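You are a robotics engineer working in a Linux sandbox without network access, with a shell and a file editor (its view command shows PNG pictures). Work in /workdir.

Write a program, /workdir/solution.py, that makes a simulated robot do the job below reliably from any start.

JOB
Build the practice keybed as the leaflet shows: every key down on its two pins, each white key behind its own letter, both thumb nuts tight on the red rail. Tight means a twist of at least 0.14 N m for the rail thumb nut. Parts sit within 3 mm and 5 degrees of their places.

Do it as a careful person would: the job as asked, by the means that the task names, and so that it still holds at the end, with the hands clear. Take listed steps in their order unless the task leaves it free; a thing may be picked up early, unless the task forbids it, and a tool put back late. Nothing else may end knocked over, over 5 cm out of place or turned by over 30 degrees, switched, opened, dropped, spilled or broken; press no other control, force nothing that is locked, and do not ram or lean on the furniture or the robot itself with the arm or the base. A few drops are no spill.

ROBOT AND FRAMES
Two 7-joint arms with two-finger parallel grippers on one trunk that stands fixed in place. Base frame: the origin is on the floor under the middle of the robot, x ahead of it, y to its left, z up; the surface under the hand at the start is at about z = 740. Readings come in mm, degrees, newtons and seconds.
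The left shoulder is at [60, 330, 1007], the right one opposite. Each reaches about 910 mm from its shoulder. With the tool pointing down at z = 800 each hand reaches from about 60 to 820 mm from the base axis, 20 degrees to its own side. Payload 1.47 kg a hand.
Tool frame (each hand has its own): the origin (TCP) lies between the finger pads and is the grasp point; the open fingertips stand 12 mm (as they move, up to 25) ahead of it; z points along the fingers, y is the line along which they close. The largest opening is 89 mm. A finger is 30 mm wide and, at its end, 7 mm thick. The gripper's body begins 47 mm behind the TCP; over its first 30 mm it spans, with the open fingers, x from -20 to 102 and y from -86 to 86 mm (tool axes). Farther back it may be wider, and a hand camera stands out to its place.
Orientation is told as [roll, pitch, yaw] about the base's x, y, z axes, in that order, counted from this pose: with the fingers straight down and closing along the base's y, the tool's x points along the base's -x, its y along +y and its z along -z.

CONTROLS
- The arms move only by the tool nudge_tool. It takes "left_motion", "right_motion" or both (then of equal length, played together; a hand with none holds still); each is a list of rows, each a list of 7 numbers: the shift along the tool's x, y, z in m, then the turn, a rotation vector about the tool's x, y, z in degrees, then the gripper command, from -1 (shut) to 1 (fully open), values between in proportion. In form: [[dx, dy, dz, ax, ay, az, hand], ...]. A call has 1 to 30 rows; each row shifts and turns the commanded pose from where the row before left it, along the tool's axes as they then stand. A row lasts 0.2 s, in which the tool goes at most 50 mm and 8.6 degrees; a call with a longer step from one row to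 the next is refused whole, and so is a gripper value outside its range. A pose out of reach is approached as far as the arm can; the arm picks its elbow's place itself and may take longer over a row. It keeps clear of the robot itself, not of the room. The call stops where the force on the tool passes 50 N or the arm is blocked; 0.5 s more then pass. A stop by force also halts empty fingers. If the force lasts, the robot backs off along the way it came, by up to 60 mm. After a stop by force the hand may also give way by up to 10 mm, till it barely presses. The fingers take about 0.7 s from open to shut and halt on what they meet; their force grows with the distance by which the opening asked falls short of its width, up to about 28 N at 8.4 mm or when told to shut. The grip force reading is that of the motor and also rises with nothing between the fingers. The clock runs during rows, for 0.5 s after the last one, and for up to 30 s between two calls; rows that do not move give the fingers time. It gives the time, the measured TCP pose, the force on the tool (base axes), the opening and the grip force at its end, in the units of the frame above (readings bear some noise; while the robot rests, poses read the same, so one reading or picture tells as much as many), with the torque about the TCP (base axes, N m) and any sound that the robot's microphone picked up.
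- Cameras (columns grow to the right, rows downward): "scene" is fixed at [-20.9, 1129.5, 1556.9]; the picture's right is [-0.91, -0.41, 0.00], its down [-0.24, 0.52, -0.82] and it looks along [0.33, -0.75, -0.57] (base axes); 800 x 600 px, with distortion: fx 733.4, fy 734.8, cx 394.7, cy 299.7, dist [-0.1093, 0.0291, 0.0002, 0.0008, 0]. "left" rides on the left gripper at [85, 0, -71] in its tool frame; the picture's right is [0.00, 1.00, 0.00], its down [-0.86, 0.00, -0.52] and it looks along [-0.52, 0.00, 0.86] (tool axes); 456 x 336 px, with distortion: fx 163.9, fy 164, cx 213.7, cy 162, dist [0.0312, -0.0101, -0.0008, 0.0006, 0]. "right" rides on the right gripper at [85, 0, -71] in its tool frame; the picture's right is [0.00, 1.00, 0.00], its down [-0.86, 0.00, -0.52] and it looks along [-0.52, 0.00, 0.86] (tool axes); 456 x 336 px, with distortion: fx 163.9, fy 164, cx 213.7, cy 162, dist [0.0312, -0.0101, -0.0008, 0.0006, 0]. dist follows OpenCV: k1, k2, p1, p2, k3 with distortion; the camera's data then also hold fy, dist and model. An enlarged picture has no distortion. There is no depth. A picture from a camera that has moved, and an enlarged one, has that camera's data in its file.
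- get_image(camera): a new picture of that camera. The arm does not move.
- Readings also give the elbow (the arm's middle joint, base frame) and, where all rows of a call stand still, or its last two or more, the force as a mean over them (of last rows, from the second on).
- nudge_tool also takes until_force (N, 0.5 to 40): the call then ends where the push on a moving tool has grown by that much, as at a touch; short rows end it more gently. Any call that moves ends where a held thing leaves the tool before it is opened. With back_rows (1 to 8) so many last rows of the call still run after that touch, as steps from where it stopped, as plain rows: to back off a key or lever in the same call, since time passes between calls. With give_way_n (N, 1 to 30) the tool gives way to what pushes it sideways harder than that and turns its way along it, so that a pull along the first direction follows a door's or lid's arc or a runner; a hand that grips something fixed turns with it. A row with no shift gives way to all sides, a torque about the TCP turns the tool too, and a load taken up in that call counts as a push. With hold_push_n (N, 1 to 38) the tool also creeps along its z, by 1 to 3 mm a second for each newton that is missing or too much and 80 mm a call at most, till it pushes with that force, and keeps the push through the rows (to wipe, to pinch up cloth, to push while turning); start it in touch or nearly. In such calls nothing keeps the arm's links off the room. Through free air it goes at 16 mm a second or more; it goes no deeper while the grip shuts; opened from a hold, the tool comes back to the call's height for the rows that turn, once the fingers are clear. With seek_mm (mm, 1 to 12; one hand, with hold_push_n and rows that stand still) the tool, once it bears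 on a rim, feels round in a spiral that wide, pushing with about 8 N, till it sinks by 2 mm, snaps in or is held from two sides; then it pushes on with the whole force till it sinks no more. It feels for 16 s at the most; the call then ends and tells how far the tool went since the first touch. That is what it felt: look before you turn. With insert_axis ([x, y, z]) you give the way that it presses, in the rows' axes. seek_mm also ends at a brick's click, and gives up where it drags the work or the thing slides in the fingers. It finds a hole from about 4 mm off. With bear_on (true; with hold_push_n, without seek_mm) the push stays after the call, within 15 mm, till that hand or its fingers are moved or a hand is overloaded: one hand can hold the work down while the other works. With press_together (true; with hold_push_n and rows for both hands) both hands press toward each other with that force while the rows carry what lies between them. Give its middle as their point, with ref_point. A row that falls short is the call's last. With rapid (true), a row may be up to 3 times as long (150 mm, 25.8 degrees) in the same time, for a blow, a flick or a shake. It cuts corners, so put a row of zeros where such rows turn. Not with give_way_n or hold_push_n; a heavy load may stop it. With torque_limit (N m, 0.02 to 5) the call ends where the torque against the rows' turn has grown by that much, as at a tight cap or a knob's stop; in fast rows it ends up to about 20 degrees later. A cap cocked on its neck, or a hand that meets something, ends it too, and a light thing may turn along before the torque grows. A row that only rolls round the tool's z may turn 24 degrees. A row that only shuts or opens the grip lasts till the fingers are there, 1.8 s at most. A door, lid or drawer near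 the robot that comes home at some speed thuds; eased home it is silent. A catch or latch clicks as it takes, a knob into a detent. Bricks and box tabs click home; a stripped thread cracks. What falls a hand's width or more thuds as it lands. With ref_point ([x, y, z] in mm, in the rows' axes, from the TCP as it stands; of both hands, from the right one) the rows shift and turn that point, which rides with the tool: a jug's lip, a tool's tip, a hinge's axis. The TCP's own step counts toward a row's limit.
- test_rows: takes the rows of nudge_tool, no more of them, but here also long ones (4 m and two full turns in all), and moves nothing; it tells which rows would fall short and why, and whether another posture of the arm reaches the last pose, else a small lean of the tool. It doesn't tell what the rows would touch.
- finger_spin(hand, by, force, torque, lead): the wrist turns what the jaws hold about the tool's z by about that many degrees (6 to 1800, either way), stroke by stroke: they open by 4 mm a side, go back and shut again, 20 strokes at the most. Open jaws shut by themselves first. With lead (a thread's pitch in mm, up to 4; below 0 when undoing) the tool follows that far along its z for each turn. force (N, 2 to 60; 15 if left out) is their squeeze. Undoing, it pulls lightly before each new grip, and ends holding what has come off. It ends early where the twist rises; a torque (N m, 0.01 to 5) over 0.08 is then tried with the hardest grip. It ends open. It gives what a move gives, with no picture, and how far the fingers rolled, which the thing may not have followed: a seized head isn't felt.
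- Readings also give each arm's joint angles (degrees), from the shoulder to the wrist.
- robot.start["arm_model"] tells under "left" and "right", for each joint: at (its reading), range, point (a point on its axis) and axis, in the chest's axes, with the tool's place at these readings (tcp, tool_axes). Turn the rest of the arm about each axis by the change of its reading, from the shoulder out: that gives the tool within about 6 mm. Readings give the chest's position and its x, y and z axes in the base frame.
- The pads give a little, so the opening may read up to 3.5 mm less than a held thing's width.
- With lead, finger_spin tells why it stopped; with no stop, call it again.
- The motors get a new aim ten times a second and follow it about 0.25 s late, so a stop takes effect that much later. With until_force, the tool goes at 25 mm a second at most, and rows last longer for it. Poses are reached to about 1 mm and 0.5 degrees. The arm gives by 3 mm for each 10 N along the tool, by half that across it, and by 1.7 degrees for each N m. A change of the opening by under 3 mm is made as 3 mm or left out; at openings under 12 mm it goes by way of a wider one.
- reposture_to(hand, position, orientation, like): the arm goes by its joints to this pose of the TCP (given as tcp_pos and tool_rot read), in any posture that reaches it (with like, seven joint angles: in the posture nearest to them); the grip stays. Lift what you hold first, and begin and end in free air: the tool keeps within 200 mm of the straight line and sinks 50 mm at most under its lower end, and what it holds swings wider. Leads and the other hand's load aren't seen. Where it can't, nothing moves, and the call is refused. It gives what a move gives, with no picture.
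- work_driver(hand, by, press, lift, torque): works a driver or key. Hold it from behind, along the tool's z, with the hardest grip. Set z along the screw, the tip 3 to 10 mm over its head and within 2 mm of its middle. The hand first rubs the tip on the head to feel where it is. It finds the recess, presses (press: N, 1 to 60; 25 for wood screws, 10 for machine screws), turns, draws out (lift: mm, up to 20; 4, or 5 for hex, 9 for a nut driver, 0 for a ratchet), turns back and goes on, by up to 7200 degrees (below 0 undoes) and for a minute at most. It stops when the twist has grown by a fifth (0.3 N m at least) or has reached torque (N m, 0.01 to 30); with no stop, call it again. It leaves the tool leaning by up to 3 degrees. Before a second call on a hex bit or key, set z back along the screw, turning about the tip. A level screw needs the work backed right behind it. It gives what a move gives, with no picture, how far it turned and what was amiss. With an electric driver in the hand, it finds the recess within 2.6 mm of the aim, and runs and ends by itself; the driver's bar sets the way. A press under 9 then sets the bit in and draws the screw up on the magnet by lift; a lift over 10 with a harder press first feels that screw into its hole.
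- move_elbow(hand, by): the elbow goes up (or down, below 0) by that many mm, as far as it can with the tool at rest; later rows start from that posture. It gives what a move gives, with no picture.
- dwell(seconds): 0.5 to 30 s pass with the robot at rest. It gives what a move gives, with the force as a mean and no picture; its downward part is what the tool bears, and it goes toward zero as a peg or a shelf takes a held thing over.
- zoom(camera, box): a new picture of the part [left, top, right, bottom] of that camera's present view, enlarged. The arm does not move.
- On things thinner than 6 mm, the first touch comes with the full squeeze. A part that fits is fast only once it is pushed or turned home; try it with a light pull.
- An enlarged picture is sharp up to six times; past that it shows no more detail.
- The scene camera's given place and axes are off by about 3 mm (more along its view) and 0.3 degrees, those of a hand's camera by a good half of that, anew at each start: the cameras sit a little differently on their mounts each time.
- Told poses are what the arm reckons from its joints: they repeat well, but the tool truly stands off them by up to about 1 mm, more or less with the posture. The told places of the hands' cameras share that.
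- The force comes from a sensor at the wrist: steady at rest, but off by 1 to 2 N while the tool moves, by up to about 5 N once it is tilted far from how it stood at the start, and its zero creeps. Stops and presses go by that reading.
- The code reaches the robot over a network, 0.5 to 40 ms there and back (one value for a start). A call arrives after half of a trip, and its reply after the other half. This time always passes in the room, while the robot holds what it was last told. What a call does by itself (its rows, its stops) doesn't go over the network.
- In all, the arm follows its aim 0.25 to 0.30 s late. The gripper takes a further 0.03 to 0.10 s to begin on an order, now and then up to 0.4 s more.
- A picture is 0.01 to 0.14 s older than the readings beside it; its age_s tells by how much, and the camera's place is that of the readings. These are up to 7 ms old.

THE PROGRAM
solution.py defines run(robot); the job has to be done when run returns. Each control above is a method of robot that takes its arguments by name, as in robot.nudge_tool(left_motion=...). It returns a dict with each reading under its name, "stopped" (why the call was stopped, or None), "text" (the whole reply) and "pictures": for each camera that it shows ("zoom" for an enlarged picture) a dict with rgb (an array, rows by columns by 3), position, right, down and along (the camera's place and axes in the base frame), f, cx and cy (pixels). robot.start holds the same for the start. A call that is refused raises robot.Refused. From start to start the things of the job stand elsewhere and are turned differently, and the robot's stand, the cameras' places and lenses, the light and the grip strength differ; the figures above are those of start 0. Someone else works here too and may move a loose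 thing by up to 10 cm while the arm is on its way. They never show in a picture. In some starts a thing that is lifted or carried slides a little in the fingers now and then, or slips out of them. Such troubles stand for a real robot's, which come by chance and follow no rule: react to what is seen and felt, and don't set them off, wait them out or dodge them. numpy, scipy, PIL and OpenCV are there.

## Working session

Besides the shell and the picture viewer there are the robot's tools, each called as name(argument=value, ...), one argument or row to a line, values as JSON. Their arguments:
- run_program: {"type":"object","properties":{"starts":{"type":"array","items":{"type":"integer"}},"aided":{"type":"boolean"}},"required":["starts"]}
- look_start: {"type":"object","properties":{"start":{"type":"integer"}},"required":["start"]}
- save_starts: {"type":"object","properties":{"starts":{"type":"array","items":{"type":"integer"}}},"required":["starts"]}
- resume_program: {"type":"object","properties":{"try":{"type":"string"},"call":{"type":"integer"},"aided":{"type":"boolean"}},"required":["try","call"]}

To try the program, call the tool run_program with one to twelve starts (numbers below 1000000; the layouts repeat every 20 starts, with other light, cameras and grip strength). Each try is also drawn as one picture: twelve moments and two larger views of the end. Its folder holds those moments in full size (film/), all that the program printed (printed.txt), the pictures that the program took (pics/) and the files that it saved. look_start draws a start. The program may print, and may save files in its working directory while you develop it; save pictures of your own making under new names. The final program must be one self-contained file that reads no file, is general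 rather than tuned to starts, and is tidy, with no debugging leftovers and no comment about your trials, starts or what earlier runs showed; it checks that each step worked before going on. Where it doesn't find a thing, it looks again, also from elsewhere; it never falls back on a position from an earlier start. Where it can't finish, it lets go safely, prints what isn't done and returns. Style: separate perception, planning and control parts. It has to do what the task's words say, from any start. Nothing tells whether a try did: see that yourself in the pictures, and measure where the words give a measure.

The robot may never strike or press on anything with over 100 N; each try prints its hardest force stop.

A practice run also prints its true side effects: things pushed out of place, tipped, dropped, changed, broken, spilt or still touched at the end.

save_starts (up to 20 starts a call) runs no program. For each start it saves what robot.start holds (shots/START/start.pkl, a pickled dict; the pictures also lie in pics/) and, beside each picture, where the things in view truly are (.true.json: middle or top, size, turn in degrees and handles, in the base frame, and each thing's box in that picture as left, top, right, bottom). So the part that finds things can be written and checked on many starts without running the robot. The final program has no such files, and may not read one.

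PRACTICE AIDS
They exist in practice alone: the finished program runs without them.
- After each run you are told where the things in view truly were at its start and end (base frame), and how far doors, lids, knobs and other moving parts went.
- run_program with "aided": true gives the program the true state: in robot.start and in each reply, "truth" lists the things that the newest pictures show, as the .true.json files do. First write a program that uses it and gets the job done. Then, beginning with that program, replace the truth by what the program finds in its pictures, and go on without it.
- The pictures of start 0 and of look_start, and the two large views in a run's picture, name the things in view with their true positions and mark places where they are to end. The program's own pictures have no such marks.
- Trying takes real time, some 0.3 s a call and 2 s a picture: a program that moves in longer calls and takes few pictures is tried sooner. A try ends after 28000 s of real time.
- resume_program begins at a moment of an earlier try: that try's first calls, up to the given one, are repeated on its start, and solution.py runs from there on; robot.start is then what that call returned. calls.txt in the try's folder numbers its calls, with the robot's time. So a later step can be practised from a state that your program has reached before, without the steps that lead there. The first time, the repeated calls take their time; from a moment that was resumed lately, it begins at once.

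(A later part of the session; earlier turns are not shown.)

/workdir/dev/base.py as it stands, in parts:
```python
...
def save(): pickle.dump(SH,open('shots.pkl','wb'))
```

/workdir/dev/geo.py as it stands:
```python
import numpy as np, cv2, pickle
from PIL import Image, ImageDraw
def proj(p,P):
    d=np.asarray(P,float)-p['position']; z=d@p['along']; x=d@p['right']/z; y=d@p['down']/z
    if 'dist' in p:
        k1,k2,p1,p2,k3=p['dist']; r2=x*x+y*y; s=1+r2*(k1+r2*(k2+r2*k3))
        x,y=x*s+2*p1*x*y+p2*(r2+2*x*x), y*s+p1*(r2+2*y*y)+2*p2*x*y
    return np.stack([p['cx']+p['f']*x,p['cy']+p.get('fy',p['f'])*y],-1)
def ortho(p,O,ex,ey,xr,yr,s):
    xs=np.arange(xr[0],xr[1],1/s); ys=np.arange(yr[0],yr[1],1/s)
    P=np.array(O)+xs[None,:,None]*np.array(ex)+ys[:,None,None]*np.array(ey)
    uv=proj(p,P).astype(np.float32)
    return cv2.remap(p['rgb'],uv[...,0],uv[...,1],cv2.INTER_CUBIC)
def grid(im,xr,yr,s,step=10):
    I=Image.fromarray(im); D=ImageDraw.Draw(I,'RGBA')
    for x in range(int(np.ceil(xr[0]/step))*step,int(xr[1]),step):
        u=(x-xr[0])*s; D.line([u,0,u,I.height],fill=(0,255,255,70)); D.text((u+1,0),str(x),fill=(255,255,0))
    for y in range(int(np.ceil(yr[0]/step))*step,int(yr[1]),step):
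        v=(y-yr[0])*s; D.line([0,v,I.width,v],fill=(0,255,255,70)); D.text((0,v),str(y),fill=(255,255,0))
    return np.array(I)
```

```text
left go [470. 148. 950.] -> [469.2 147.4 949.4] [0.0, 0.0, 0.1] None F [-0.4, 0.2, -0.2] T [-0.03, -0.05, 0.0] w 88.8 0.1 t 11.6
frame_l 2 [0. 0. 0.]
right go [ 570. -152.  900.] -> [ 570.4 -152.   899.8] [0.2, -0.1, -0.3] None F [0.1, -0.1, -0.1] T [0.02, 0.02, 0.0] w 88.8 0.0 t 13.7
nuts_r 2 [0. 0. 0.]
right go [ 390. -122.  880.] -> [ 389.9 -122.1  880.1] [0.2, 0.0, -0.3] None F [0.1, -0.1, -0.1] T [0.02, 0.02, 0.0] w 88.8 0.1 t 15.8
keys_r 2 [0. 0. 0.]

start 147: the program ran to its end; ended at 16 s after 25 calls; force stops 0; side effects: none; picture: runs/006_start147/film.png
truly, at the start (base frame, mm): key frame middle [463.0, 25.0, 788.0], turned -90.0 degrees; low c piano key middle [360.0, 255.0, 761.0], turned -94.0 degrees; d piano key middle [360.0, -317.0, 761.0], turned -89.0 degrees; e piano key middle [360.0, -149.0, 761.0], turned -93.0 degrees; f piano key middle [533.0, -205.0, 761.0], turned -86.0 degrees; g piano key middle [360.0, 199.0, 761.0], turned -90.0 degrees; a piano key middle [533.0, 255.0, 761.0], turned -94.0 degrees; b piano key middle [360.0, 367.0, 761.0], turned -89.0 degrees; high c piano key middle [360.0, -261.0, 761.0], turned -91.0 degrees; sharp piano key middle [533.0, 199.0, 766.0], turned -89.0 degrees; sharp piano key middle [360.0, 311.0, 766.0], turned -88.0 degrees; sharp piano key middle [533.0, 311.0, 766.0], turned -91.0 degrees; sharp piano key middle [360.0, -205.0, 766.0], turned -90.0 degrees; sharp piano key middle [533.0, -149.0, 766.0], turned -89.0 degrees; cheek block middle [583.0, 422.0, 768.0], turned 134.0 degrees; cheek block middle [560.0,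 -308.0, 769.0], turned -90.0 degrees
truly, at the end (base frame, mm): key frame middle [463.0, 25.0, 788.0], turned -90.0 degrees; low c piano key middle [360.0, 255.0, 761.0], turned -94.0 degrees; d piano key middle [360.0, -317.0, 761.0], turned -89.0 degrees; e piano key middle [360.0, -149.0, 761.0], turned -93.0 degrees; f piano key middle [533.0, -205.0, 761.0], turned -86.0 degrees; g piano key middle [360.0, 199.0, 761.0], turned -90.0 degrees; a piano key middle [533.0, 255.0, 761.0], turned -94.0 degrees; b piano key middle [360.0, 367.0, 761.0], turned -89.0 degrees; high c piano key middle [360.0, -261.0, 761.0], turned -91.0 degrees; sharp piano key middle [533.0, 199.0, 766.0], turned -89.0 degrees; sharp piano key middle [360.0, 311.0, 766.0], turned -88.0 degrees; sharp piano key middle [533.0, 311.0, 766.0], turned -91.0 degrees; sharp piano key middle [360.0, -205.0, 766.0], turned -90.0 degrees; sharp piano key middle [533.0, -149.0, 766.0], turned -89.0 degrees; cheek block middle [583.0, 422.0, 768.0], turned 134.0 degrees; cheek block middle [560.0, -308.0, 769.0], turned -90.0 degrees
right go [ 453. -255. 1080.] -> [ 453.4 -255.9 1080.2] [0.0, -0.1, 0.1] None F [-0.6, -0.1, -0.4] T [0.01, -0.08, 0.0] w 88.7 0.1 t 1.4
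survey_r 4 [0.1 0.1 0.1]
left go [ 453.  305. 1080.] -> [ 453.2  305.1 1080.3] [0.0, 0.0, 0.1] None F [0.2, -0.3, -0.1] T [0.05, 0.02, 0.0] w 88.7 0.0 t 4.0
survey_l 4 [0.  0.1 0. ]
left go [603. 422. 900.] -> [603.3 421.6 899.5] [0.0, 0.0, 0.1] None F [-0.1, -0.1, 0.0] T [0.02, -0.02, 0.0] w 88.7 0.2 t 6.6
block_l 2 [0. 0. 0.]
left go [373. 315. 880.] -> [373.3 314.7 879.8] [0.0, 0.0, 0.1] None F [0.1, 0.0, -0.1] T [0.01, 0.02, 0.0] w 88.7 0.0 t 8.9
keys_l 2 [0.1 0.  0. ]
left go [453.  45. 950.] -> [453.   44.6 950.5] [0.0, 0.0, 0.1] None F [-0.3, 0.0, 0.3] T [0.02, -0.05, -0.01] w 88.7 0.1 t 11.4
frame_l 2 [0.  0.1 0. ]
right go [ 553. -255.  900.] -> [ 552.8 -255.4  900.2] [0.0, -0.1, 0.1] None F [-0.1, -0.7, -0.4] T [0.1, 0.01, 0.01] w 88.7 0.2 t 13.6
nuts_r 2 [0. 0. 0.]
right go [ 373. -225.  880.] -> [ 373.2 -225.4  879.8] [0.0, -0.1, 0.1] None F [0.3, 0.0, -0.3] T [0.0, 0.05, 0.01] w 88.7 0.0 t 15.7
keys_r 2 [0. 0. 0.]

start 168: the program ran to its end; ended at 15 s after 25 calls; force stops 0; side effects: none; picture: runs/006_start168/film.png
truly, at the start (base frame, mm): key frame middle [413.0, 75.0, 788.0], turned -90.0 degrees; low c piano key middle [310.0, 305.0, 761.0], turned -94.0 degrees; d piano key middle [310.0, -267.0, 761.0], turned -89.0 degrees; e piano key middle [310.0, -99.0, 761.0], turned -93.0 degrees; f piano key middle [483.0, -155.0, 761.0], turned -86.0 degrees; g piano key middle [310.0, 249.0, 761.0], turned -90.0 degrees; a piano key middle [483.0, 305.0, 761.0], turned -94.0 degrees; b piano key middle [310.0, 417.0, 761.0], turned -89.0 degrees; high c piano key middle [310.0, -211.0, 761.0], turned -91.0 degrees; sharp piano key middle [483.0, 249.0, 766.0], turned -89.0 degrees; sharp piano key middle [310.0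, 361.0, 766.0], turned -88.0 degrees; sharp piano key middle [483.0, 361.0, 766.0], turned -91.0 degrees; sharp piano key middle [310.0, -155.0, 766.0], turned -90.0 degrees; sharp piano key middle [483.0, -99.0, 766.0], turned -89.0 degrees; cheek block middle [484.0, 451.0, 769.0], turned 56.0 degrees; cheek block middle [534.0, -323.0, 767.0], turned 15.0 degrees
truly, at the end (base frame, mm): key frame middle [413.0, 75.0, 788.0], turned -90.0 degrees; low c piano key middle [310.0, 305.0, 761.0], turned -94.0 degrees; d piano key middle [310.0, -267.0, 761.0], turned -89.0 degrees; e piano key middle [310.0, -99.0, 761.0], turned -93.0 degrees; f piano key middle [483.0, -155.0, 761.0], turned -86.0 degrees; g piano key middle [310.0, 249.0, 761.0], turned -90.0 degrees; a piano key middle [483.0, 305.0, 761.0], turned -94.0 degrees; b piano key middle [310.0, 417.0, 761.0], turned -89.0 degrees; high c piano key middle [310.0, -211.0, 761.0], turned -91.0 degrees; sharp piano key middle [483.0, 249.0, 766.0], turned -89.0 degrees; sharp piano key middle [310.0, 361.0, 766.0], turned -88.0 degrees; sharp piano key middle [483.0, 361.0, 766.0], turned -91.0 degrees; sharp piano key middle [310.0, -155.0, 766.0], turned -90.0 degrees; sharp piano key middle [483.0, -99.0, 766.0], turned -89.0 degrees; cheek block middle [484.0, 451.0, 769.0], turned 56.0 degrees; cheek block middle [534.0, -323.0, 767.0], turned 15.0 degrees
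right go [ 403. -205. 1080.] -> [ 402.4 -205.4 1080. ] [0.0, -0.1, 0.1] None F [-0.1, 0.0, -0.1] T [0.01, 0.0, 0.0] w 88.8 0.0 t 1.8
survey_r 4 [0.1 0.  0.1]
left go [ 403.  355. 1080.] -> [ 402.8  355.1 1080.1] [0.0, 0.0, 0.1] None F [-0.5, 0.2, 0.1] T [-0.02, -0.08, -0.01] w 88.8 0.1 t 4.2
survey_l 4 [0.  0.1 0. ]
left go [504. 451. 900.] -> [502.9 451.1 900.3] [0.0, 0.0, 0.0] None F [-0.6, -0.5, 0.2] T [0.09, -0.1, 0.0] w 88.8 0.0 t 6.5
block_l 2 [0. 0. 0.]
left go [323. 365. 880.] -> [322.5 365.3 880.1] [0.0, 0.0, 0.0] None F [-0.3, -0.1, 0.1] T [0.01, -0.04, 0.0] w 88.8 0.0 t 8.5
keys_l 2 [0. 0. 0.]
left go [403.  95. 950.] -> [402.3  94.4 950.4] [0.1, 0.0, 0.0] None F [-0.5, 0.1, -0.2] T [-0.02, -0.06, 0.0] w 88.8 0.0 t 11.0
frame_l 2 [0.1 0.1 0. ]
right go [ 503. -205.  900.] -> [ 502.5 -204.8  900.3] [0.0, 0.0, 0.1] None F [0.1, 0.1, 0.2] T [-0.02, 0.01, 0.01] w 88.8 0.0 t 13.1
nuts_r 2 [0.  0.1 0.1]
right go [ 323. -175.  880.] -> [ 322.9 -175.3  880. ] [0.0, -0.1, 0.1] None F [-0.1, 0.3, 0.2] T [-0.04, -0.01, 0.0] w 88.8 0.1 t 15.1
keys_r 2 [0. 0. 0.]

start 189: the program ran to its end; ended at 15 s after 25 calls; force stops 0; side effects: none; picture: runs/006_start189/film.png
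truly, at the start (base frame, mm): key frame middle [463.0, 125.0, 788.0], turned -90.0 degrees; low c piano key middle [360.0, 355.0, 761.0], turned -94.0 degrees; d piano key middle [360.0, -217.0, 761.0], turned -89.0 degrees; e piano key middle [360.0, -49.0, 761.0], turned -93.0 degrees; f piano key middle [533.0, -105.0, 761.0], turned -86.0 degrees; g piano key middle [360.0, 299.0, 761.0], turned -90.0 degrees; a piano key middle [533.0, 355.0, 761.0], turned -94.0 degrees; b piano key middle [360.0, 467.0, 761.0], turned -89.0 degrees; high c piano key middle [360.0, -161.0, 761.0], turned -91.0 degrees; sharp piano key middle [533.0, 299.0, 766.0], turned -89.0 degrees; sharp piano key middle [360.0, 411.0, 766.0], turned -88.0 degrees; sharp piano key middle [533.0, 411.0, 766.0], turned -91.0 degrees; sharp piano key middle [360.0, -105.0, 766.0], turned -90.0 degrees; sharp piano key middle [533.0, -49.0, 766.0], turned -89.0 degrees; cheek block middle [556.0, 495.0, 769.0], turned -55.0 degrees; cheek block middle [658.0, -175.0, 769.0], turned -68.0 degrees
truly, at the end (base frame, mm): key frame middle [463.0, 125.0, 788.0], turned -90.0 degrees; low c piano key middle [360.0, 355.0, 761.0], turned -94.0 degrees; d piano key middle [360.0, -217.0, 761.0], turned -89.0 degrees; e piano key middle [360.0, -49.0, 761.0], turned -93.0 degrees; f piano key middle [533.0, -105.0, 761.0], turned -86.0 degrees; g piano key middle [360.0, 299.0, 761.0], turned -90.0 degrees; a piano key middle [533.0, 355.0, 761.0], turned -94.0 degrees; b piano key middle [360.0, 467.0, 761.0], turned -89.0 degrees; high c piano key middle [360.0, -161.0, 761.0], turned -91.0 degrees; sharp piano key middle [533.0, 299.0, 766.0], turned -89.0 degrees; sharp piano key middle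 [360.0, 411.0, 766.0], turned -88.0 degrees; sharp piano key middle [533.0, 411.0, 766.0], turned -91.0 degrees; sharp piano key middle [360.0, -105.0, 766.0], turned -90.0 degrees; sharp piano key middle [533.0, -49.0, 766.0], turned -89.0 degrees; cheek block middle [556.0, 495.0, 769.0], turned -55.0 degrees; cheek block middle [658.0, -175.0, 769.0], turned -68.0 degrees
right go [ 453. -155. 1080.] -> [ 452.9 -155.3 1080.3] [0.0, 0.0, 0.0] None F [0.1, -0.2, 0.2] T [0.04, 0.02, -0.01] w 88.8 0.0 t 1.4
survey_r 4 [0.  0.1 0. ]
left go [ 453.  405. 1080.] -> [ 452.9  405.4 1080.3] [0.0, 0.0, 0.1] None F [-0.1, 0.0, 0.0] T [0.0, -0.02, 0.0] w 88.8 0.1 t 3.9
survey_l 4 [0.1 0.2 0. ]
left go [576. 495. 900.] -> [575.8 494.3 899.6] [0.0, 0.1, 0.1] None F [-0.1, -0.1, -0.1] T [0.02, -0.01, 0.02] w 88.8 0.0 t 6.3
block_l 2 [0.  0.1 0. ]
left go [373. 415. 880.] -> [373.1 415.  880. ] [0.1, 0.0, 0.1] None F [-0.2, 0.0, 0.0] T [0.0, -0.04, 0.01] w 88.8 0.2 t 8.4
keys_l 2 [0. 0. 0.]
left go [453. 145. 950.] -> [453.1 144.2 950.3] [0.1, 0.0, 0.1] None F [-0.1, 0.0, 0.0] T [0.0, -0.01, 0.01] w 88.8 0.1 t 10.9
frame_l 2 [0.  0.  0.1]
right go [ 553. -155.  900.] -> [ 552.6 -155.3  900.4] [0.0, 0.0, 0.0] None F [-0.1, 0.1, 0.0] T [0.0, -0.01, -0.01] w 88.8 0.1 t 13.0
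nuts_r 2 [0. 0. 0.]
right go [ 373. -125.  880.] -> [ 373.  -125.2  880.3] [0.0, 0.0, 0.0] None F [0.2, -0.1, -0.1] T [0.01, 0.04, -0.01] w 88.8 0.2 t 15.1
keys_r 2 [0.1 0.  0. ]

start 210: the program ran to its end; ended at 15 s after 25 calls; force stops 0; side effects: none; picture: runs/006_start210/film.png
truly, at the start (base frame, mm): key frame middle [440.0, 177.0, 788.0], turned -87.0 degrees; low c piano key middle [360.0, 405.0, 761.0], turned -94.0 degrees; d piano key middle [360.0, -167.0, 761.0], turned -89.0 degrees; e piano key middle [360.0, 1.0, 761.0], turned -93.0 degrees; f piano key middle [533.0, -55.0, 761.0], turned -86.0 degrees; g piano key middle [360.0, 349.0, 761.0], turned -90.0 degrees; a piano key middle [533.0, 405.0, 761.0], turned -94.0 degrees; b piano key middle [360.0, 517.0, 761.0], turned -89.0 degrees; high c piano key middle [360.0, -111.0, 761.0], turned -91.0 degrees; sharp piano key middle [533.0, 349.0, 766.0], turned -89.0 degrees; sharp piano key middle [360.0, 461.0, 766.0], turned -88.0 degrees; sharp piano key middle [533.0, 461.0, 766.0], turned -91.0 degrees; sharp piano key middle [360.0, -55.0, 766.0], turned -90.0 degrees; sharp piano key middle [533.0, 1.0, 766.0], turned -89.0 degrees; cheek block middle [503.0, 571.0, 767.0], turned -134.0 degrees; cheek block middle [582.0, -193.0, 769.0], turned -61.0 degrees
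truly, at the end (base frame, mm): key frame middle [440.0, 177.0, 788.0], turned -87.0 degrees; low c piano key middle [360.0, 405.0, 761.0], turned -94.0 degrees; d piano key middle [360.0, -167.0, 761.0], turned -89.0 degrees; e piano key middle [360.0, 1.0, 761.0], turned -93.0 degrees; f piano key middle [533.0, -55.0, 761.0], turned -86.0 degrees; g piano key middle [360.0, 349.0, 761.0], turned -90.0 degrees; a piano key middle [533.0, 405.0, 761.0], turned -94.0 degrees; b piano key middle [360.0, 517.0, 761.0], turned -89.0 degrees; high c piano key middle [360.0, -111.0, 761.0], turned -91.0 degrees; sharp piano key middle [533.0, 349.0, 766.0], turned -89.0 degrees; sharp piano key middle [360.0, 461.0, 766.0], turned -88.0 degrees; sharp piano key middle [533.0, 461.0, 766.0], turned -91.0 degrees; sharp piano key middle [360.0, -55.0, 766.0], turned -90.0 degrees; sharp piano key middle [533.0, 1.0, 766.0], turned -89.0 degrees; cheek block middle [503.0, 571.0, 767.0], turned -134.0 degrees; cheek block middle [582.0, -193.0, 769.0], turned -61.0 degrees
right go [ 430. -103. 1080.] -> [ 430.3 -103.1 1080. ] [0.0, 0.0, 0.0] None F [-0.1, 0.1, -0.1] T [-0.02, -0.01, 0.0] w 88.8 0.1 t 1.4
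survey_r 4 [0. 0. 0.]
left go [ 430.  457. 1080.] -> [ 429.9  457.4 1080.2] [0.1, 0.0, 0.0] None F [0.1, -0.2, 0.2] T [0.03, 0.0, 0.0] w 88.8 0.0 t 3.7
survey_l 4 [0.  0.2 0. ]
left go [523. 571. 900.] -> [523.4 570.3 899.8] [0.0, 0.0, 0.0] None F [0.3, -0.2, 0.1] T [0.04, 0.03, 0.0] w 88.8 0.0 t 6.1
block_l 2 [0.1 0.  0. ]
left go [350. 467. 880.] -> [349.7 466.2 879.9] [0.1, 0.0, 0.0] None F [0.1, -0.1, 0.3] T [0.01, 0.01, -0.01] w 88.8 0.1 t 8.1
keys_l 2 [0. 0. 0.]
left go [430. 197. 950.] -> [429.9 195.8 950. ] [0.1, 0.0, 0.0] None F [0.3, -0.2, 0.2] T [0.01, 0.03, 0.0] w 88.8 0.0 t 10.5
frame_l 2 [0.  0.1 0. ]
right go [ 530. -103.  900.] -> [ 530.  -103.   900.2] [0.0, 0.0, 0.0] None F [-0.3, 0.7, -0.3] T [-0.1, -0.05, 0.0] w 88.8 0.1 t 12.6
nuts_r 2 [0.1 0.  0.1]
right go [350. -73. 880.] -> [350.  -73.4 880.3] [0.0, 0.0, 0.0] None F [-0.1, 0.0, -0.6] T [0.0, -0.01, 0.0] w 88.8 0.1 t 14.6
keys_r 2 [0.1 0.  0. ]

start 231: the program ran to its end; ended at 15 s after 25 calls; force stops 0; side effects: none; picture: runs/006_start231/film.png
truly, at the start (base frame, mm): key frame middle [513.0, 125.0, 788.0], turned -90.0 degrees; low c piano key middle [410.0, 355.0, 761.0], turned -94.0 degrees; d piano key middle [391.0, -218.0, 761.0], turned 100.0 degrees; e piano key middle [410.0, -49.0, 761.0], turned -93.0 degrees; f piano key middle [583.0, -105.0, 761.0], turned -86.0 degrees; g piano key middle [410.0, 299.0, 761.0], turned -90.0 degrees; a piano key middle [583.0, 355.0, 761.0], turned -94.0 degrees; b piano key middle [410.0, 467.0, 761.0], turned -89.0 degrees; high c piano key middle [410.0, -161.0, 761.0], turned -91.0 degrees; sharp piano key middle [583.0, 299.0, 766.0], turned -89.0 degrees; sharp piano key middle [410.0, 411.0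, 766.0], turned -88.0 degrees; sharp piano key middle [583.0, 411.0, 766.0], turned -91.0 degrees; sharp piano key middle [410.0, -105.0, 766.0], turned -90.0 degrees; sharp piano key middle [583.0, -49.0, 766.0], turned -89.0 degrees; cheek block middle [557.0, 520.0, 770.0], turned 130.0 degrees; cheek block middle [647.0, -249.0, 769.0], turned 67.0 degrees
truly, at the end (base frame, mm): key frame middle [513.0, 125.0, 788.0], turned -90.0 degrees; low c piano key middle [410.0, 355.0, 761.0], turned -94.0 degrees; d piano key middle [391.0, -218.0, 761.0], turned 100.0 degrees; e piano key middle [410.0, -49.0, 761.0], turned -93.0 degrees; f piano key middle [583.0, -105.0, 761.0], turned -86.0 degrees; g piano key middle [410.0, 299.0, 761.0], turned -90.0 degrees; a piano key middle [583.0, 355.0, 761.0], turned -94.0 degrees; b piano key middle [410.0, 467.0, 761.0], turned -89.0 degrees; high c piano key middle [410.0, -161.0, 761.0], turned -91.0 degrees; sharp piano key middle [583.0, 299.0, 766.0], turned -89.0 degrees; sharp piano key middle [410.0, 411.0, 766.0], turned -88.0 degrees; sharp piano key middle [583.0, 411.0, 766.0], turned -91.0 degrees; sharp piano key middle [410.0, -105.0, 766.0], turned -90.0 degrees; sharp piano key middle [583.0, -49.0, 766.0], turned -89.0 degrees; cheek block middle [557.0, 520.0, 770.0], turned 130.0 degrees; cheek block middle [647.0, -249.0, 769.0], turned 67.0 degrees
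right go [ 503. -155. 1080.] -> [ 502.9 -155.2 1080.4] [0.0, 0.0, 0.1] None F [0.1, 0.4, -0.4] T [-0.06, 0.01, 0.0] w 88.8 0.1 t 1.8
survey_r 4 [0.1 0.1 0.1]
left go [ 503.  405. 1080.] -> [ 503.2  405.1 1079.9] [0.1, 0.0, 0.0] None F [0.4, -0.1, -0.3] T [0.02, 0.06, 0.01] w 88.8 0.1 t 4.1
survey_l 4 [0.  0.1 0.1]
left go [577. 520. 900.] -> [576.9 520.2 899. ] [0.0, 0.0, 0.0] None F [-0.1, 0.1, -0.2] T [-0.02, -0.02, 0.02] w 88.8 0.1 t 6.5
block_l 2 [0. 0. 0.]
left go [423. 415. 880.] -> [422.4 415.3 879.9] [0.1, -0.1, 0.0] None F [0.2, 0.1, -0.3] T [-0.02, 0.02, 0.01] w 88.8 0.1 t 8.6
keys_l 2 [0. 0. 0.]
left go [503. 145. 950.] -> [502.7 144.6 950.2] [0.0, -0.1, 0.0] None F [-0.2, -0.2, -0.2] T [0.02, -0.03, 0.01] w 88.8 0.2 t 11.1
frame_l 2 [0. 0. 0.]
right go [ 603. -155.  900.] -> [ 602.6 -155.1  900. ] [0.0, 0.0, 0.1] None F [0.2, 0.3, -0.2] T [-0.04, 0.03, 0.0] w 88.8 0.0 t 13.2
nuts_r 2 [0.  0.  0.1]
right go [ 423. -125.  880.] -> [ 422.8 -125.3  880.6] [0.0, 0.0, 0.1] None F [0.0, 0.4, -0.5] T [-0.06, 0.01, 0.0] w 88.8 0.1 t 15.3
keys_r 2 [0.1 0.  0. ]
```

```bash
cd /workdir; ls runs
```

```text
002_start0
003_start0
004_start0
005_start0
006_start0
006_start105
006_start126
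006_start147
006_start168
006_start189
006_start21
006_start210
006_start231
006_start42
006_start63
006_start84
```

```bash
cd /workdir; cat > /tmp/a.py <<'EOF'
import sys,glob; sys.path.insert(0,'dev')
from geo import *
ims=[]
for s in [0,21,42,63,84,105,126,147,168,189,210,231]:
    D=pickle.load(open(f'runs/006_start{s}/data.pkl','rb'))
    ims.append(cv2.resize(D['survey_l' if s%2 else 'survey_r']['rgb'],(480,384)))
Image.fromarray(np.vstack([np.hstack(ims[i:i+3]) for i in range(0,12,3)])).save('/tmp/a.png')
EOF
python3 /tmp/a.py
```

```text
(no output)
```

View /tmp/a.png

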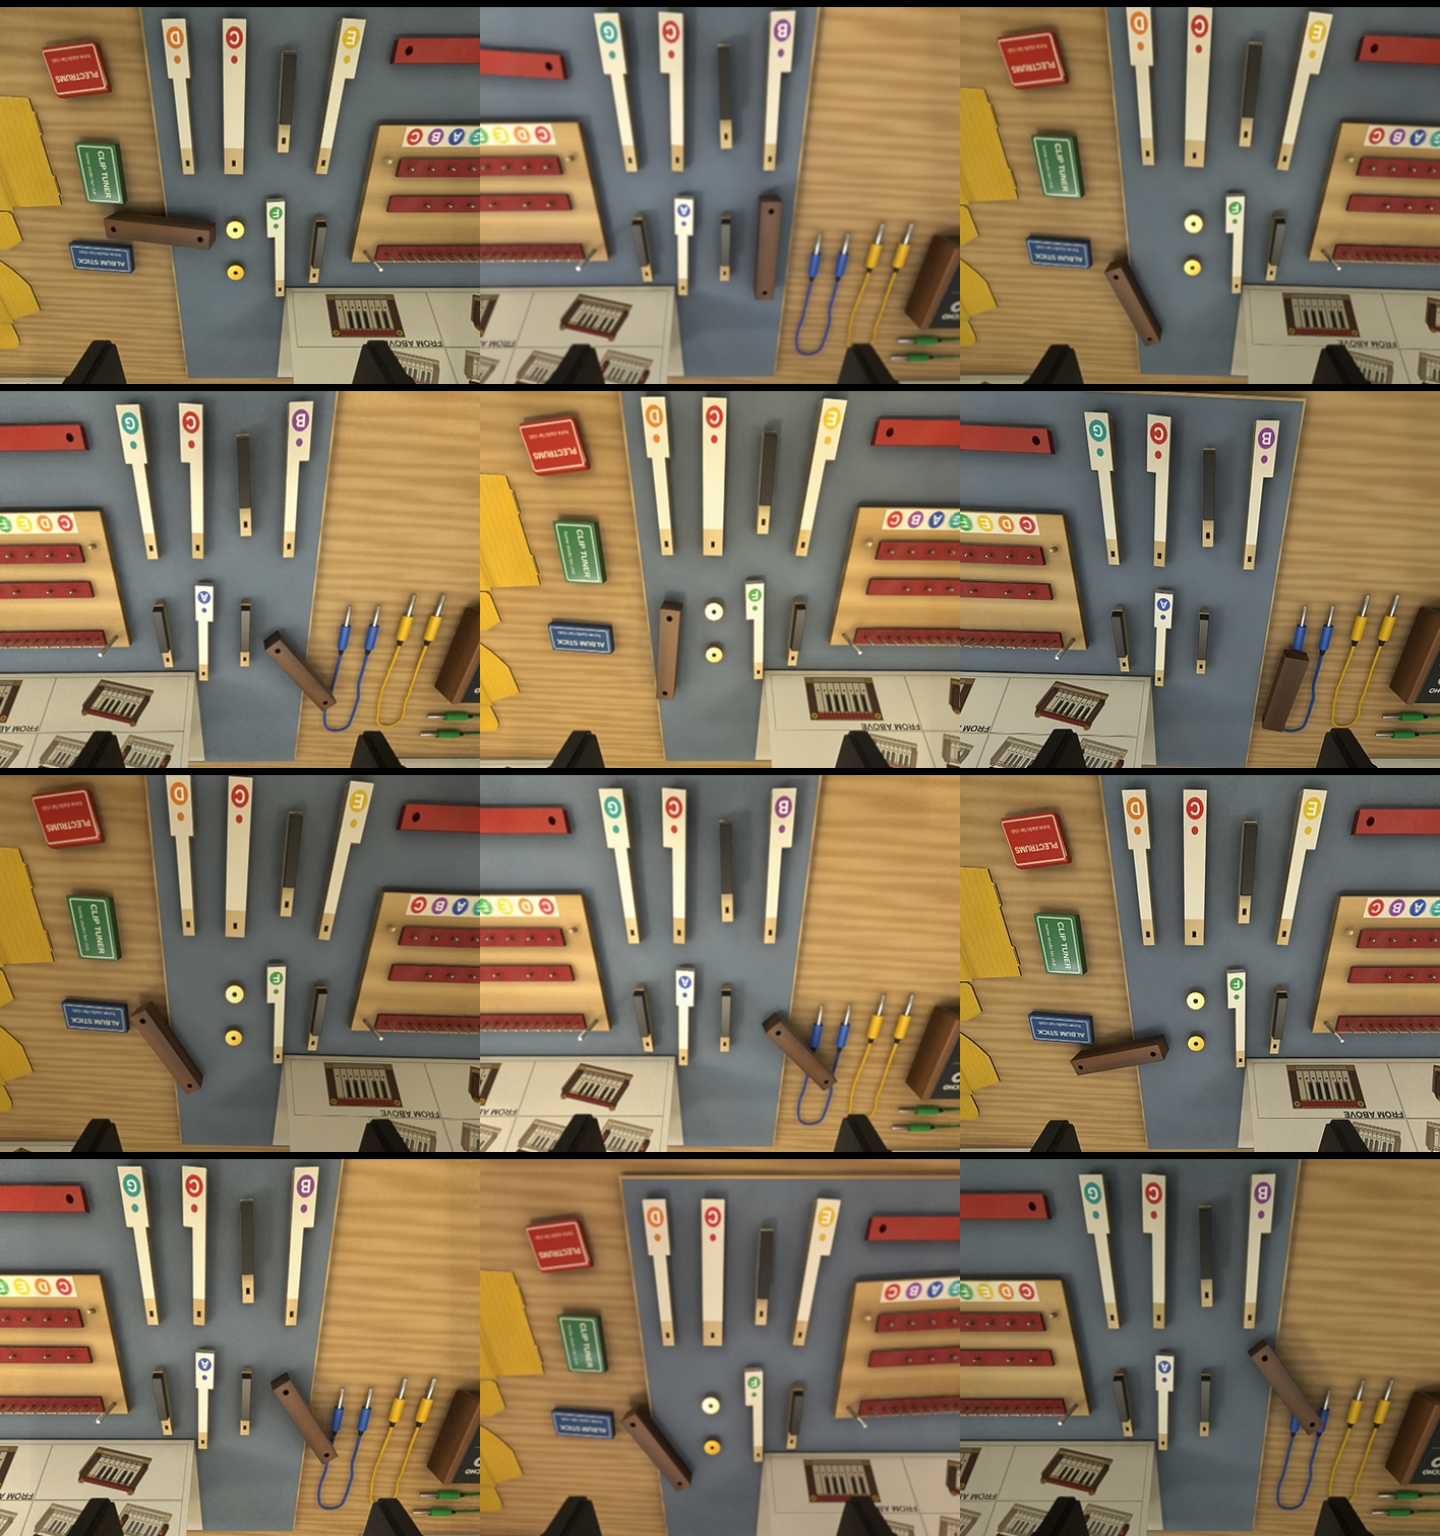

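```bash
cd /workdir; cat > /tmp/ba.py <<'EOF'
import sys,json; sys.path.insert(0,'dev')
from geo import *
from scipy.spatial.transform import Rotation as Rot
# parametric outlines for measuring dimensions
def seg(a,b,n): 
    a=np.array(a,float);b=np.array(b,float); t=(np.arange(n)+.5)/n; t=.06+.88*t
    return a+t[:,None]*(b-a), np.tile((b-a)/np.linalg.norm(b-a),(n,1))
def rect(x0,x1,y0,y1,z,nx,ny): return [seg((x0,y0,z),(x1,y0,z),nx),seg((x0,y1,z),(x1,y1,z),nx),seg((x0,y0,z),(x0,y1,z),ny),seg((x1,y0,z),(x1,y1,z),ny)]
def ring(c,r,n):
    a=np.arange(n)*2*np.pi/n; return (np.array(c)+r*np.c_[np.cos(a),np.sin(a),0*a], np.c_[-np.sin(a),np.cos(a),0*a])
P=23.5
SL=[94-14.1*(i+.5) for i in range(5)]+[23.5-94/7*(i+.5) for i in range(7)]+[-82.25]
def frame(d):
    E=rect(-d['bx'],d['bx'],-d['by'],d['by'],d['bz'],20,30)[:3]
    for k in('f1','f2','f3'): E+=rect(d[k]-d['fw'],d[k]+d['fw'],-d['fy'],d['fy'],d['fz'],5,30)[:(3 if k=='f3' else 4)]
    E+=rect(d['s0'],d['s1'],-d['sy'],d['sy'],d['sz'],5,30)
    for i in range(8):
        E.append(ring((d['dx'],(3.5-i)*d['dp'],d['sz']),d['dr'],20))
        E.append(ring((d['p1'],(3.5-i)*P,d['p1z']),d['tip'],8))
    for i in (1,3,6,8,10): E.append(ring((d['p2'],d['y%d'%i],d['p2z']),d['tip'],8))
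    for i in range(13): E.append(ring((d['p3'],d['r%d'%i],d['p3z']),d['tip'],8))
    for s in(-1,1):
        E.append(ring((d['wx'],s*d['wy'],d['wz']),d['wr'],12)); E.append(ring((d['ux'],s*d['uy'],d['uz']),d['ur'],12))
    return E
def match(p,W,T,R):
    uv=proj(p,W); t=proj(p,W+T*.1)-uv; t/=np.linalg.norm(t,axis=1)[:,None]; n=np.c_[t[:,1],-t[:,0]]
    ks=np.arange(-R-1,R+1.01,.5); im=p['rgb'].astype(np.float32)
    g=uv[:,None,None]+ks[None,:,None,None]*n[:,None,None]+np.array([-.7,0,.7])[None,None,:,None]*t[:,None,None]
    g=g.astype(np.float32).reshape(len(uv),-1,2)
    pr=cv2.remap(im,g[...,0],g[...,1],cv2.INTER_CUBIC).reshape(len(uv),len(ks),3,3).mean(2)
    G=np.linalg.norm(pr[:,2:]-pr[:,:-2],axis=2); k=np.clip(G.argmax(1),1,G.shape[1]-2); i=np.arange(len(uv))
    a,b,c=G[i,k-1],G[i,k],G[i,k+1]; off=ks[1:-1][k]+.5*np.clip(.5*(a-c)/(a-2*b+c-1e-6),-1,1)
    H,Wd=im.shape[:2]; ok=(b>=a)&(b>=c)&(b>6)&(uv[:,0]>R+3)&(uv[:,0]<Wd-R-3)&(uv[:,1]>R+3)&(uv[:,1]<H-R-3)
    return ok,n,uv+n*off[:,None]
def adjust(build,d,free,stations,reaches,zsig=1.0,out=None):
    # stations: list of [pose6, [pics]]
    d=dict(d); x0=[np.array(s[0],float) for s in stations]; X=[x.copy() for x in x0]
    def pts(d):
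        E=build(d); return np.vstack([e[0] for e in E]),np.vstack([e[1] for e in E])
    def world(x,P): return Rot.from_euler('xyz',x[3:],degrees=True).apply(P)+x[:3]
    for R in reaches:
        P0,T0=pts(d); dP=[(pts({**d,k:d[k]+1e-3})[0]-P0)/1e-3 for k in free]; A=[];b=[]; nf=len(free); N=nf+6*len(X)
        for si,(x,s) in enumerate(zip(X,stations)):
            Rm=Rot.from_euler('xyz',x[3:],degrees=True)
            for p in s[1]:
                W=world(x,P0); ok,n,q=match(p,W,Rm.apply(T0),R)
                if not ok.any(): continue
                W=W[ok];n=n[ok];uv=proj(p,W); J=np.zeros((ok.sum(),N))
                for j in range(nf): J[:,j]=((proj(p,W+Rm.apply(dP[j][ok])*1e-2)-uv)*n).sum(1)/1e-2
                for j in range(6): J[:,nf+6*si+j]=((proj(p,world(x+np.eye(6)[j]*1e-3,P0[ok]))-uv)*n).sum(1)/1e-3
                A.append(J); b.append(((q[ok]-uv)*n).sum(1))
        A=np.vstack(A);b=np.concatenate(b); dx=np.zeros(N)
        pr=np.r_[np.full(nf,1/1.5),np.tile([.01,.01,1/zsig,3,3,.01],len(X))]*2
        pb=np.r_[np.zeros(nf),np.concatenate([a-c for a,c in zip(x0,X)])]*pr
        for it in range(8):
            r=b-A@dx; w=1/np.sqrt(1+(r/max(.3,R/5))**2)
            dx=np.linalg.lstsq(np.vstack([A*w[:,None],np.diag(pr)]),np.r_[b*w,pb],rcond=None)[0]
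        for j,k in enumerate(free): d[k]+=dx[j]
        for si in range(len(X)): X[si]+=dx[nf+6*si:nf+6*si+6]
    print('n',len(b),'mad',np.median(np.abs(r)).round(3),{k:round(float(d[k]),2) for k in free})
    if out:
        ims=[]
        for x,s in zip(X,stations):
            for p in s[1]:
                im=cv2.resize(p['rgb'],None,fx=2,fy=2)
                for u,v in proj(p,world(x,pts(d)[0])): cv2.circle(im,(int(2*u+1),int(2*v+1)),1,(0,255,0),-1)
                ims.append(im[:666,:912])
        k=out[1]; Image.fromarray(np.vstack([np.hstack([ims[k[0]],ims[k[1]]]),np.hstack([ims[k[2]],ims[k[3]]])])).save(out[0])
    return d,X
if __name__=='__main__':
    S=pickle.load(open('runs/004_start0/shots.pkl','rb'))
    d=dict(bx=84,by=124,bz=14,f1=-40,f2=2,f3=70,fw=10,fy=94,fz=20,s0=-82,s1=-62,sy=94,sz=14,dx=-72,dp=23.5,dr=8.6,p1=-40,p1z=30,p2=2,p2z=30,p3=70,p3z=45,tip=.8,wx=-47,wy=109,wz=28,wr=1.8,ux=68,uy=109,uz=73,ur=2)
    d.update({'y%d'%i:SL[i] for i in(1,3,6,8,10)}); d.update({'r%d'%i:SL[i] for i in range(13)})
    st=[[[413,73.7,752,0,0,-.15],[p for t,p in S if t=='frame%d'%j]] for j in range(5)]
    d,X=adjust(frame,d,[],st,[8,5,3])
    for s,x in zip(st,X): s[0]=x
    free=[k for k in d if k not in('fz','dp','f1')]
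    d,X=adjust(frame,d,free,st,[8,6,5,4,3,3,2,2],out=('/tmp/a.png',(0,3,6,21)))
    print(np.round(X,2)); print(np.round(SL,2))
EOF
python3 /tmp/ba.py
```

```text
n 5092 mad 0.854 {}
n 5404 mad 0.195 {'bx': 82.28, 'by': 123.8, 'bz': 13.01, 'f2': 2.12, 'f3': 67.76, 'fw': 9.77, 'fy': 93.91, 's0': -82.49, 's1': -62.45, 'sy': 94.03, 'sz': 13.81, 'dx': -72.45, 'dr': 8.55, 'p1': -39.43, 'p1z': 29.76, 'p2': 1.11, 'p2z': 30.76, 'p3': 65.9, 'p3z': 48.78, 'tip': -0.0, 'wx': -48.04, 'wy': 108.49, 'wz': 25.66, 'wr': 1.8, 'ux': 67.56, 'uy': 108.49, 'uz': 70.57, 'ur': 2.0, 'y1': 72.48, 'y3': 44.34, 'y6': 3.3, 'y8': -23.37, 'y10': -50.06, 'r0': 86.22, 'r1': 72.36, 'r2': 58.49, 'r3': 44.57, 'r4': 30.68, 'r5': 15.97, 'r6': 2.62, 'r7': -9.46, 'r8': -22.68, 'r9': -35.88, 'r10': -50.3, 'r11': -63.59, 'r12': -81.78}
[[ 4.1243e+02  7.3760e+01  7.5378e+02 -1.2000e-01  5.5000e-01  2.2000e-01]
 [ 4.1288e+02  7.3760e+01  7.5414e+02 -2.1000e-01  6.0000e-01  1.8000e-01]
 [ 4.1216e+02  7.3850e+01  7.5361e+02 -4.0000e-02  6.0000e-01  2.1000e-01]
 [ 4.1301e+02  7.3960e+01  7.5499e+02 -1.1000e-01  1.0000e-02  2.6000e-01]
 [ 4.1208e+02  7.3900e+01  7.5406e+02 -1.4000e-01  1.3000e-01  2.0000e-01]]
[ 86.95  72.85  58.75  44.65  30.55  16.79   3.36 -10.07 -23.5  -36.93
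 -50.36 -63.79 -82.25]
```

View /tmp/a.png

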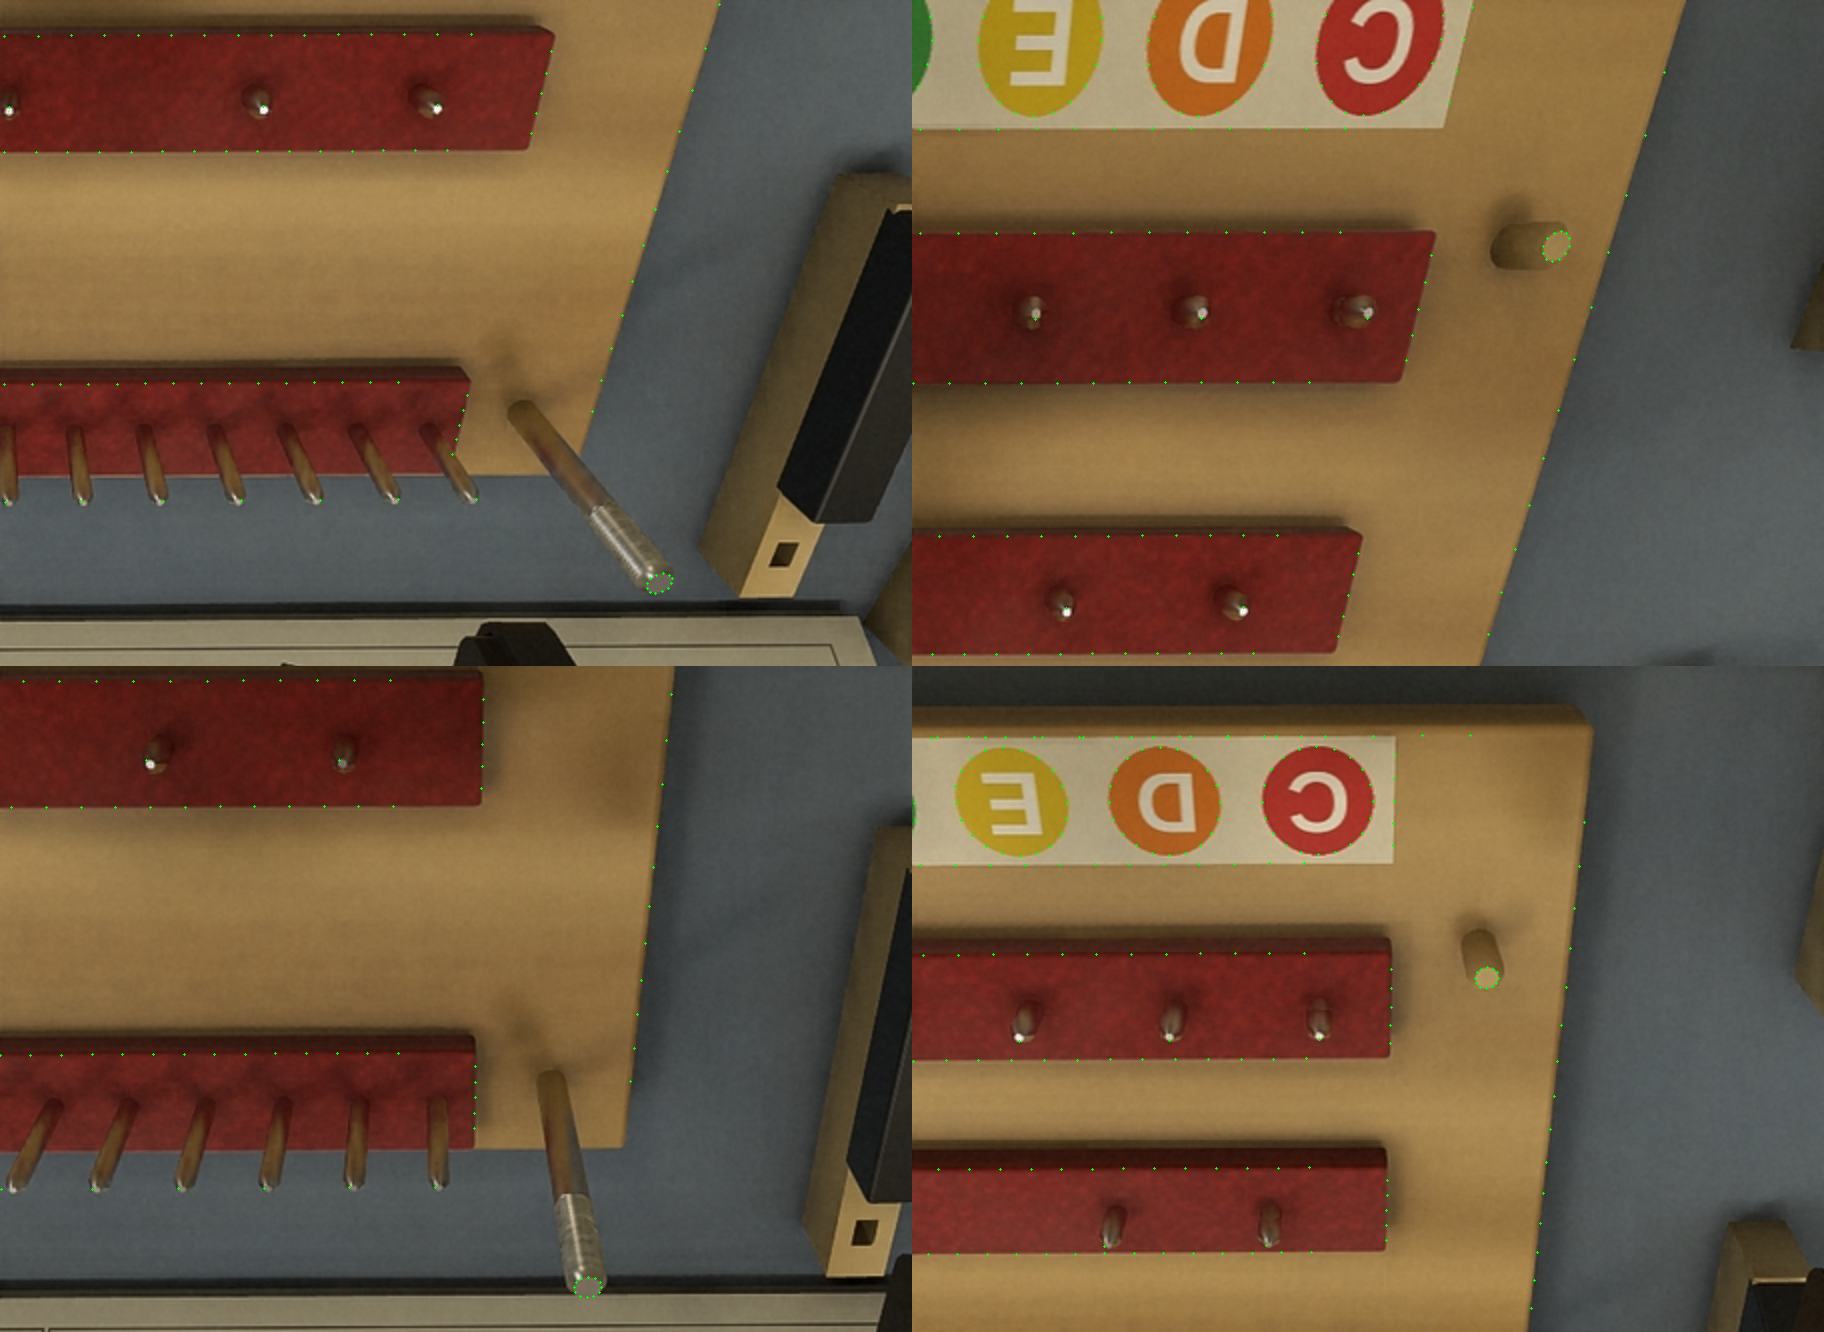

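```bash
cd /workdir; cat > /tmp/ba2.py <<'EOF'
import sys; sys.path.insert(0,'/tmp'); sys.path.insert(0,'dev')
from ba import *
np.set_printoptions(suppress=True,linewidth=150)
def frame(d):
    E=rect(-d['bx'],d['bx'],-d['by'],d['by'],d['bz'],20,30)[:2]
    for k in('f1','f2','f3'): E+=rect(d[k+'a'],d[k+'b'],-d['fy'],d['fy'],d['fz'],5,30)[:(3 if k=='f3' else 4)]
    E+=rect(d['s0'],d['s1'],-d['sy'],d['sy'],d['sz'],5,30)
    for i in range(8):
        E.append(ring((d['dx'],(3.5-i)*d['dp'],d['sz']),d['dr'],20))
    for s in(-1,1):
        E.append(ring((d['wx'],s*d['wy'],d['wz']),d['wr'],12)); E.append(ring((d['ux'],s*d['uy'],d['uz']),d['ur'],12))
    return E
S=pickle.load(open('runs/004_start0/shots.pkl','rb'))
d=dict(bx=84,by=123.8,bz=13.5,f1a=-49.5,f1b=-29.5,f2a=-7.5,f2b=12.5,f3a=58.5,f3b=80,fy=94,fz=20,s0=-82,s1=-62,sy=94,sz=14,dx=-72,dp=23.5,dr=8.6,wx=-47.5,wy=108.5,wz=26,wr=1.8,ux=68,uy=108.5,uz=71,ur=2)
st=[[[412,73.8,754,0,0,.2],[p for t,p in S if t=='frame%d'%j]] for j in range(5)]
d,X=adjust(frame,d,[],st,[8,5,3])
for s,x in zip(st,X): s[0]=np.r_[x[:3],0,0,x[5]]
free=[k for k in d if k not in('sz','dp','dx')]
d,X=adjust(frame,d,free,st,[5,4,3,3,2,2])
print(np.round(X,2))
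# triangulate the pin tips
def tri(P):
    A=np.zeros((3,3));b=np.zeros(3);rays=[]
    for x,s in zip(X,st):
        Rm=Rot.from_euler('xyz',x[3:],degrees=True)
        for p in s[1]:
            u,v=proj(p,Rm.apply(P)+x[:3]); r=9
            if not(r<u<455-r and r<v<333-r): continue
            w=p['rgb'][int(v)-r:int(v)+r+1,int(u)-r:int(u)+r+1].astype(float).min(2)
            if w.max()<190: continue
            m=np.clip(w-.75*w.max(),0,None); yy,xx=np.mgrid[-r:r+1,-r:r+1]
            uu=int(u)+(m*xx).sum()/m.sum(); vv=int(v)+(m*yy).sum()/m.sum()
            e=p['along']+p['right']*(uu-p['cx'])/p['f']+p['down']*(vv-p['cy'])/p['f']; e=Rm.inv().apply(e/np.linalg.norm(e)); o=Rm.inv().apply(p['position']-x[:3])
            M=np.eye(3)-np.outer(e,e); A+=M; b+=M@o; rays.append((M,o))
    if len(rays)<2: return None
    Q=np.linalg.solve(A+1e-6*np.eye(3),b); return np.round(Q,2),len(rays),round(max(np.linalg.norm(M@(Q-o)) for M,o in rays),2)
for i in range(8): print('front',(3.5-i)*23.5,tri(np.array([-39.5,(3.5-i)*23.5,30])))
for i in (1,3,6,8,10): print('mid',round(SL[i],2),tri(np.array([2,SL[i],30])))
for i in range(13): print('rear',round(SL[i],2),tri(np.array([69,SL[i],46])))
EOF
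python3 /tmp/ba2.py
```

```text
n 3460 mad 0.29 {}
n 3605 mad 0.138 {'bx': 84.0, 'by': 123.77, 'bz': 13.03, 'f1a': -49.26, 'f1b': -29.78, 'f2a': -7.26, 'f2b': 12.23, 'f3a': 57.96, 'f3b': 80.0, 'fy': 93.76, 'fz': 20.2, 's0': -82.03, 's1': -62.0, 'sy': 94.02, 'dr': 8.54, 'wx': -47.51, 'wy': 108.49, 'wz': 25.74, 'wr': 1.8, 'ux': 68.45, 'uy': 108.49, 'uz': 69.73, 'ur': 2.0}
[[412.1   73.75 754.06  -0.13   0.12   0.22]
 [412.56  73.77 754.43  -0.16   0.12   0.19]
 [411.82  73.83 753.94  -0.08   0.13   0.21]
 [412.55  73.95 754.86  -0.15  -0.01   0.25]
 [411.6   73.88 754.    -0.11   0.11   0.22]]
front 82.25 (array([-39.51,  82.01,  28.26]), 3, np.float64(0.76))
front 58.75 (array([-39.45,  58.44,  28.37]), 5, np.float64(0.62))
front 35.25 (array([-39.56,  34.87,  28.96]), 6, np.float64(0.4))
front 11.75 (array([-39.58,  11.46,  29.17]), 5, np.float64(0.35))
front -11.75 (array([-39.55, -11.78,  29.7 ]), 5, np.float64(0.2))
front -35.25 (array([-39.5 , -35.31,  29.61]), 5, np.float64(0.06))
front -58.75 (array([-39.5 , -58.78,  29.58]), 3, np.float64(0.07))
front -82.25 None
mid 72.85 (array([ 2.54, 72.72, 27.97]), 9, np.float64(0.81))
mid 44.65 (array([ 2.65, 44.65, 28.42]), 16, np.float64(0.75))
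mid 3.36 (array([ 2.53,  3.14, 29.02]), 14, np.float64(0.97))
mid -23.5 (array([  2.55, -23.84,  28.91]), 16, np.float64(0.84))
mid -50.36 (array([  2.49, -50.65,  28.95]), 17, np.float64(0.64))
rear 86.95 (array([68.31, 86.33, 43.82]), 5, np.float64(0.68))
rear 72.85 (array([68.58, 72.33, 43.73]), 9, np.float64(0.71))
rear 58.75 (array([68.14, 58.14, 44.31]), 6, np.float64(0.37))
rear 44.65 (array([68.2 , 44.12, 44.39]), 6, np.float64(0.55))
rear 30.55 (array([68.15, 29.98, 44.45]), 6, np.float64(0.44))
rear 16.79 (array([68.32, 16.26, 44.47]), 7, np.float64(0.6))
rear 3.36 (array([68.37,  2.7 , 44.43]), 4, np.float64(0.71))
rear -10.07 (array([ 68.79, -10.64,  44.16]), 6, np.float64(0.74))
rear -23.5 (array([ 68.44, -24.05,  44.21]), 5, np.float64(0.9))
rear -36.93 (array([ 68.57, -37.49,  44.1 ]), 5, np.float64(0.98))
rear -50.36 (array([ 68.72, -50.92,  44.17]), 7, np.float64(0.71))
rear -63.79 (array([ 68.48, -64.46,  44.17]), 9, np.float64(0.93))
rear -82.25 (array([ 68.35, -82.84,  44.78]), 4, np.float64(0.74))
```

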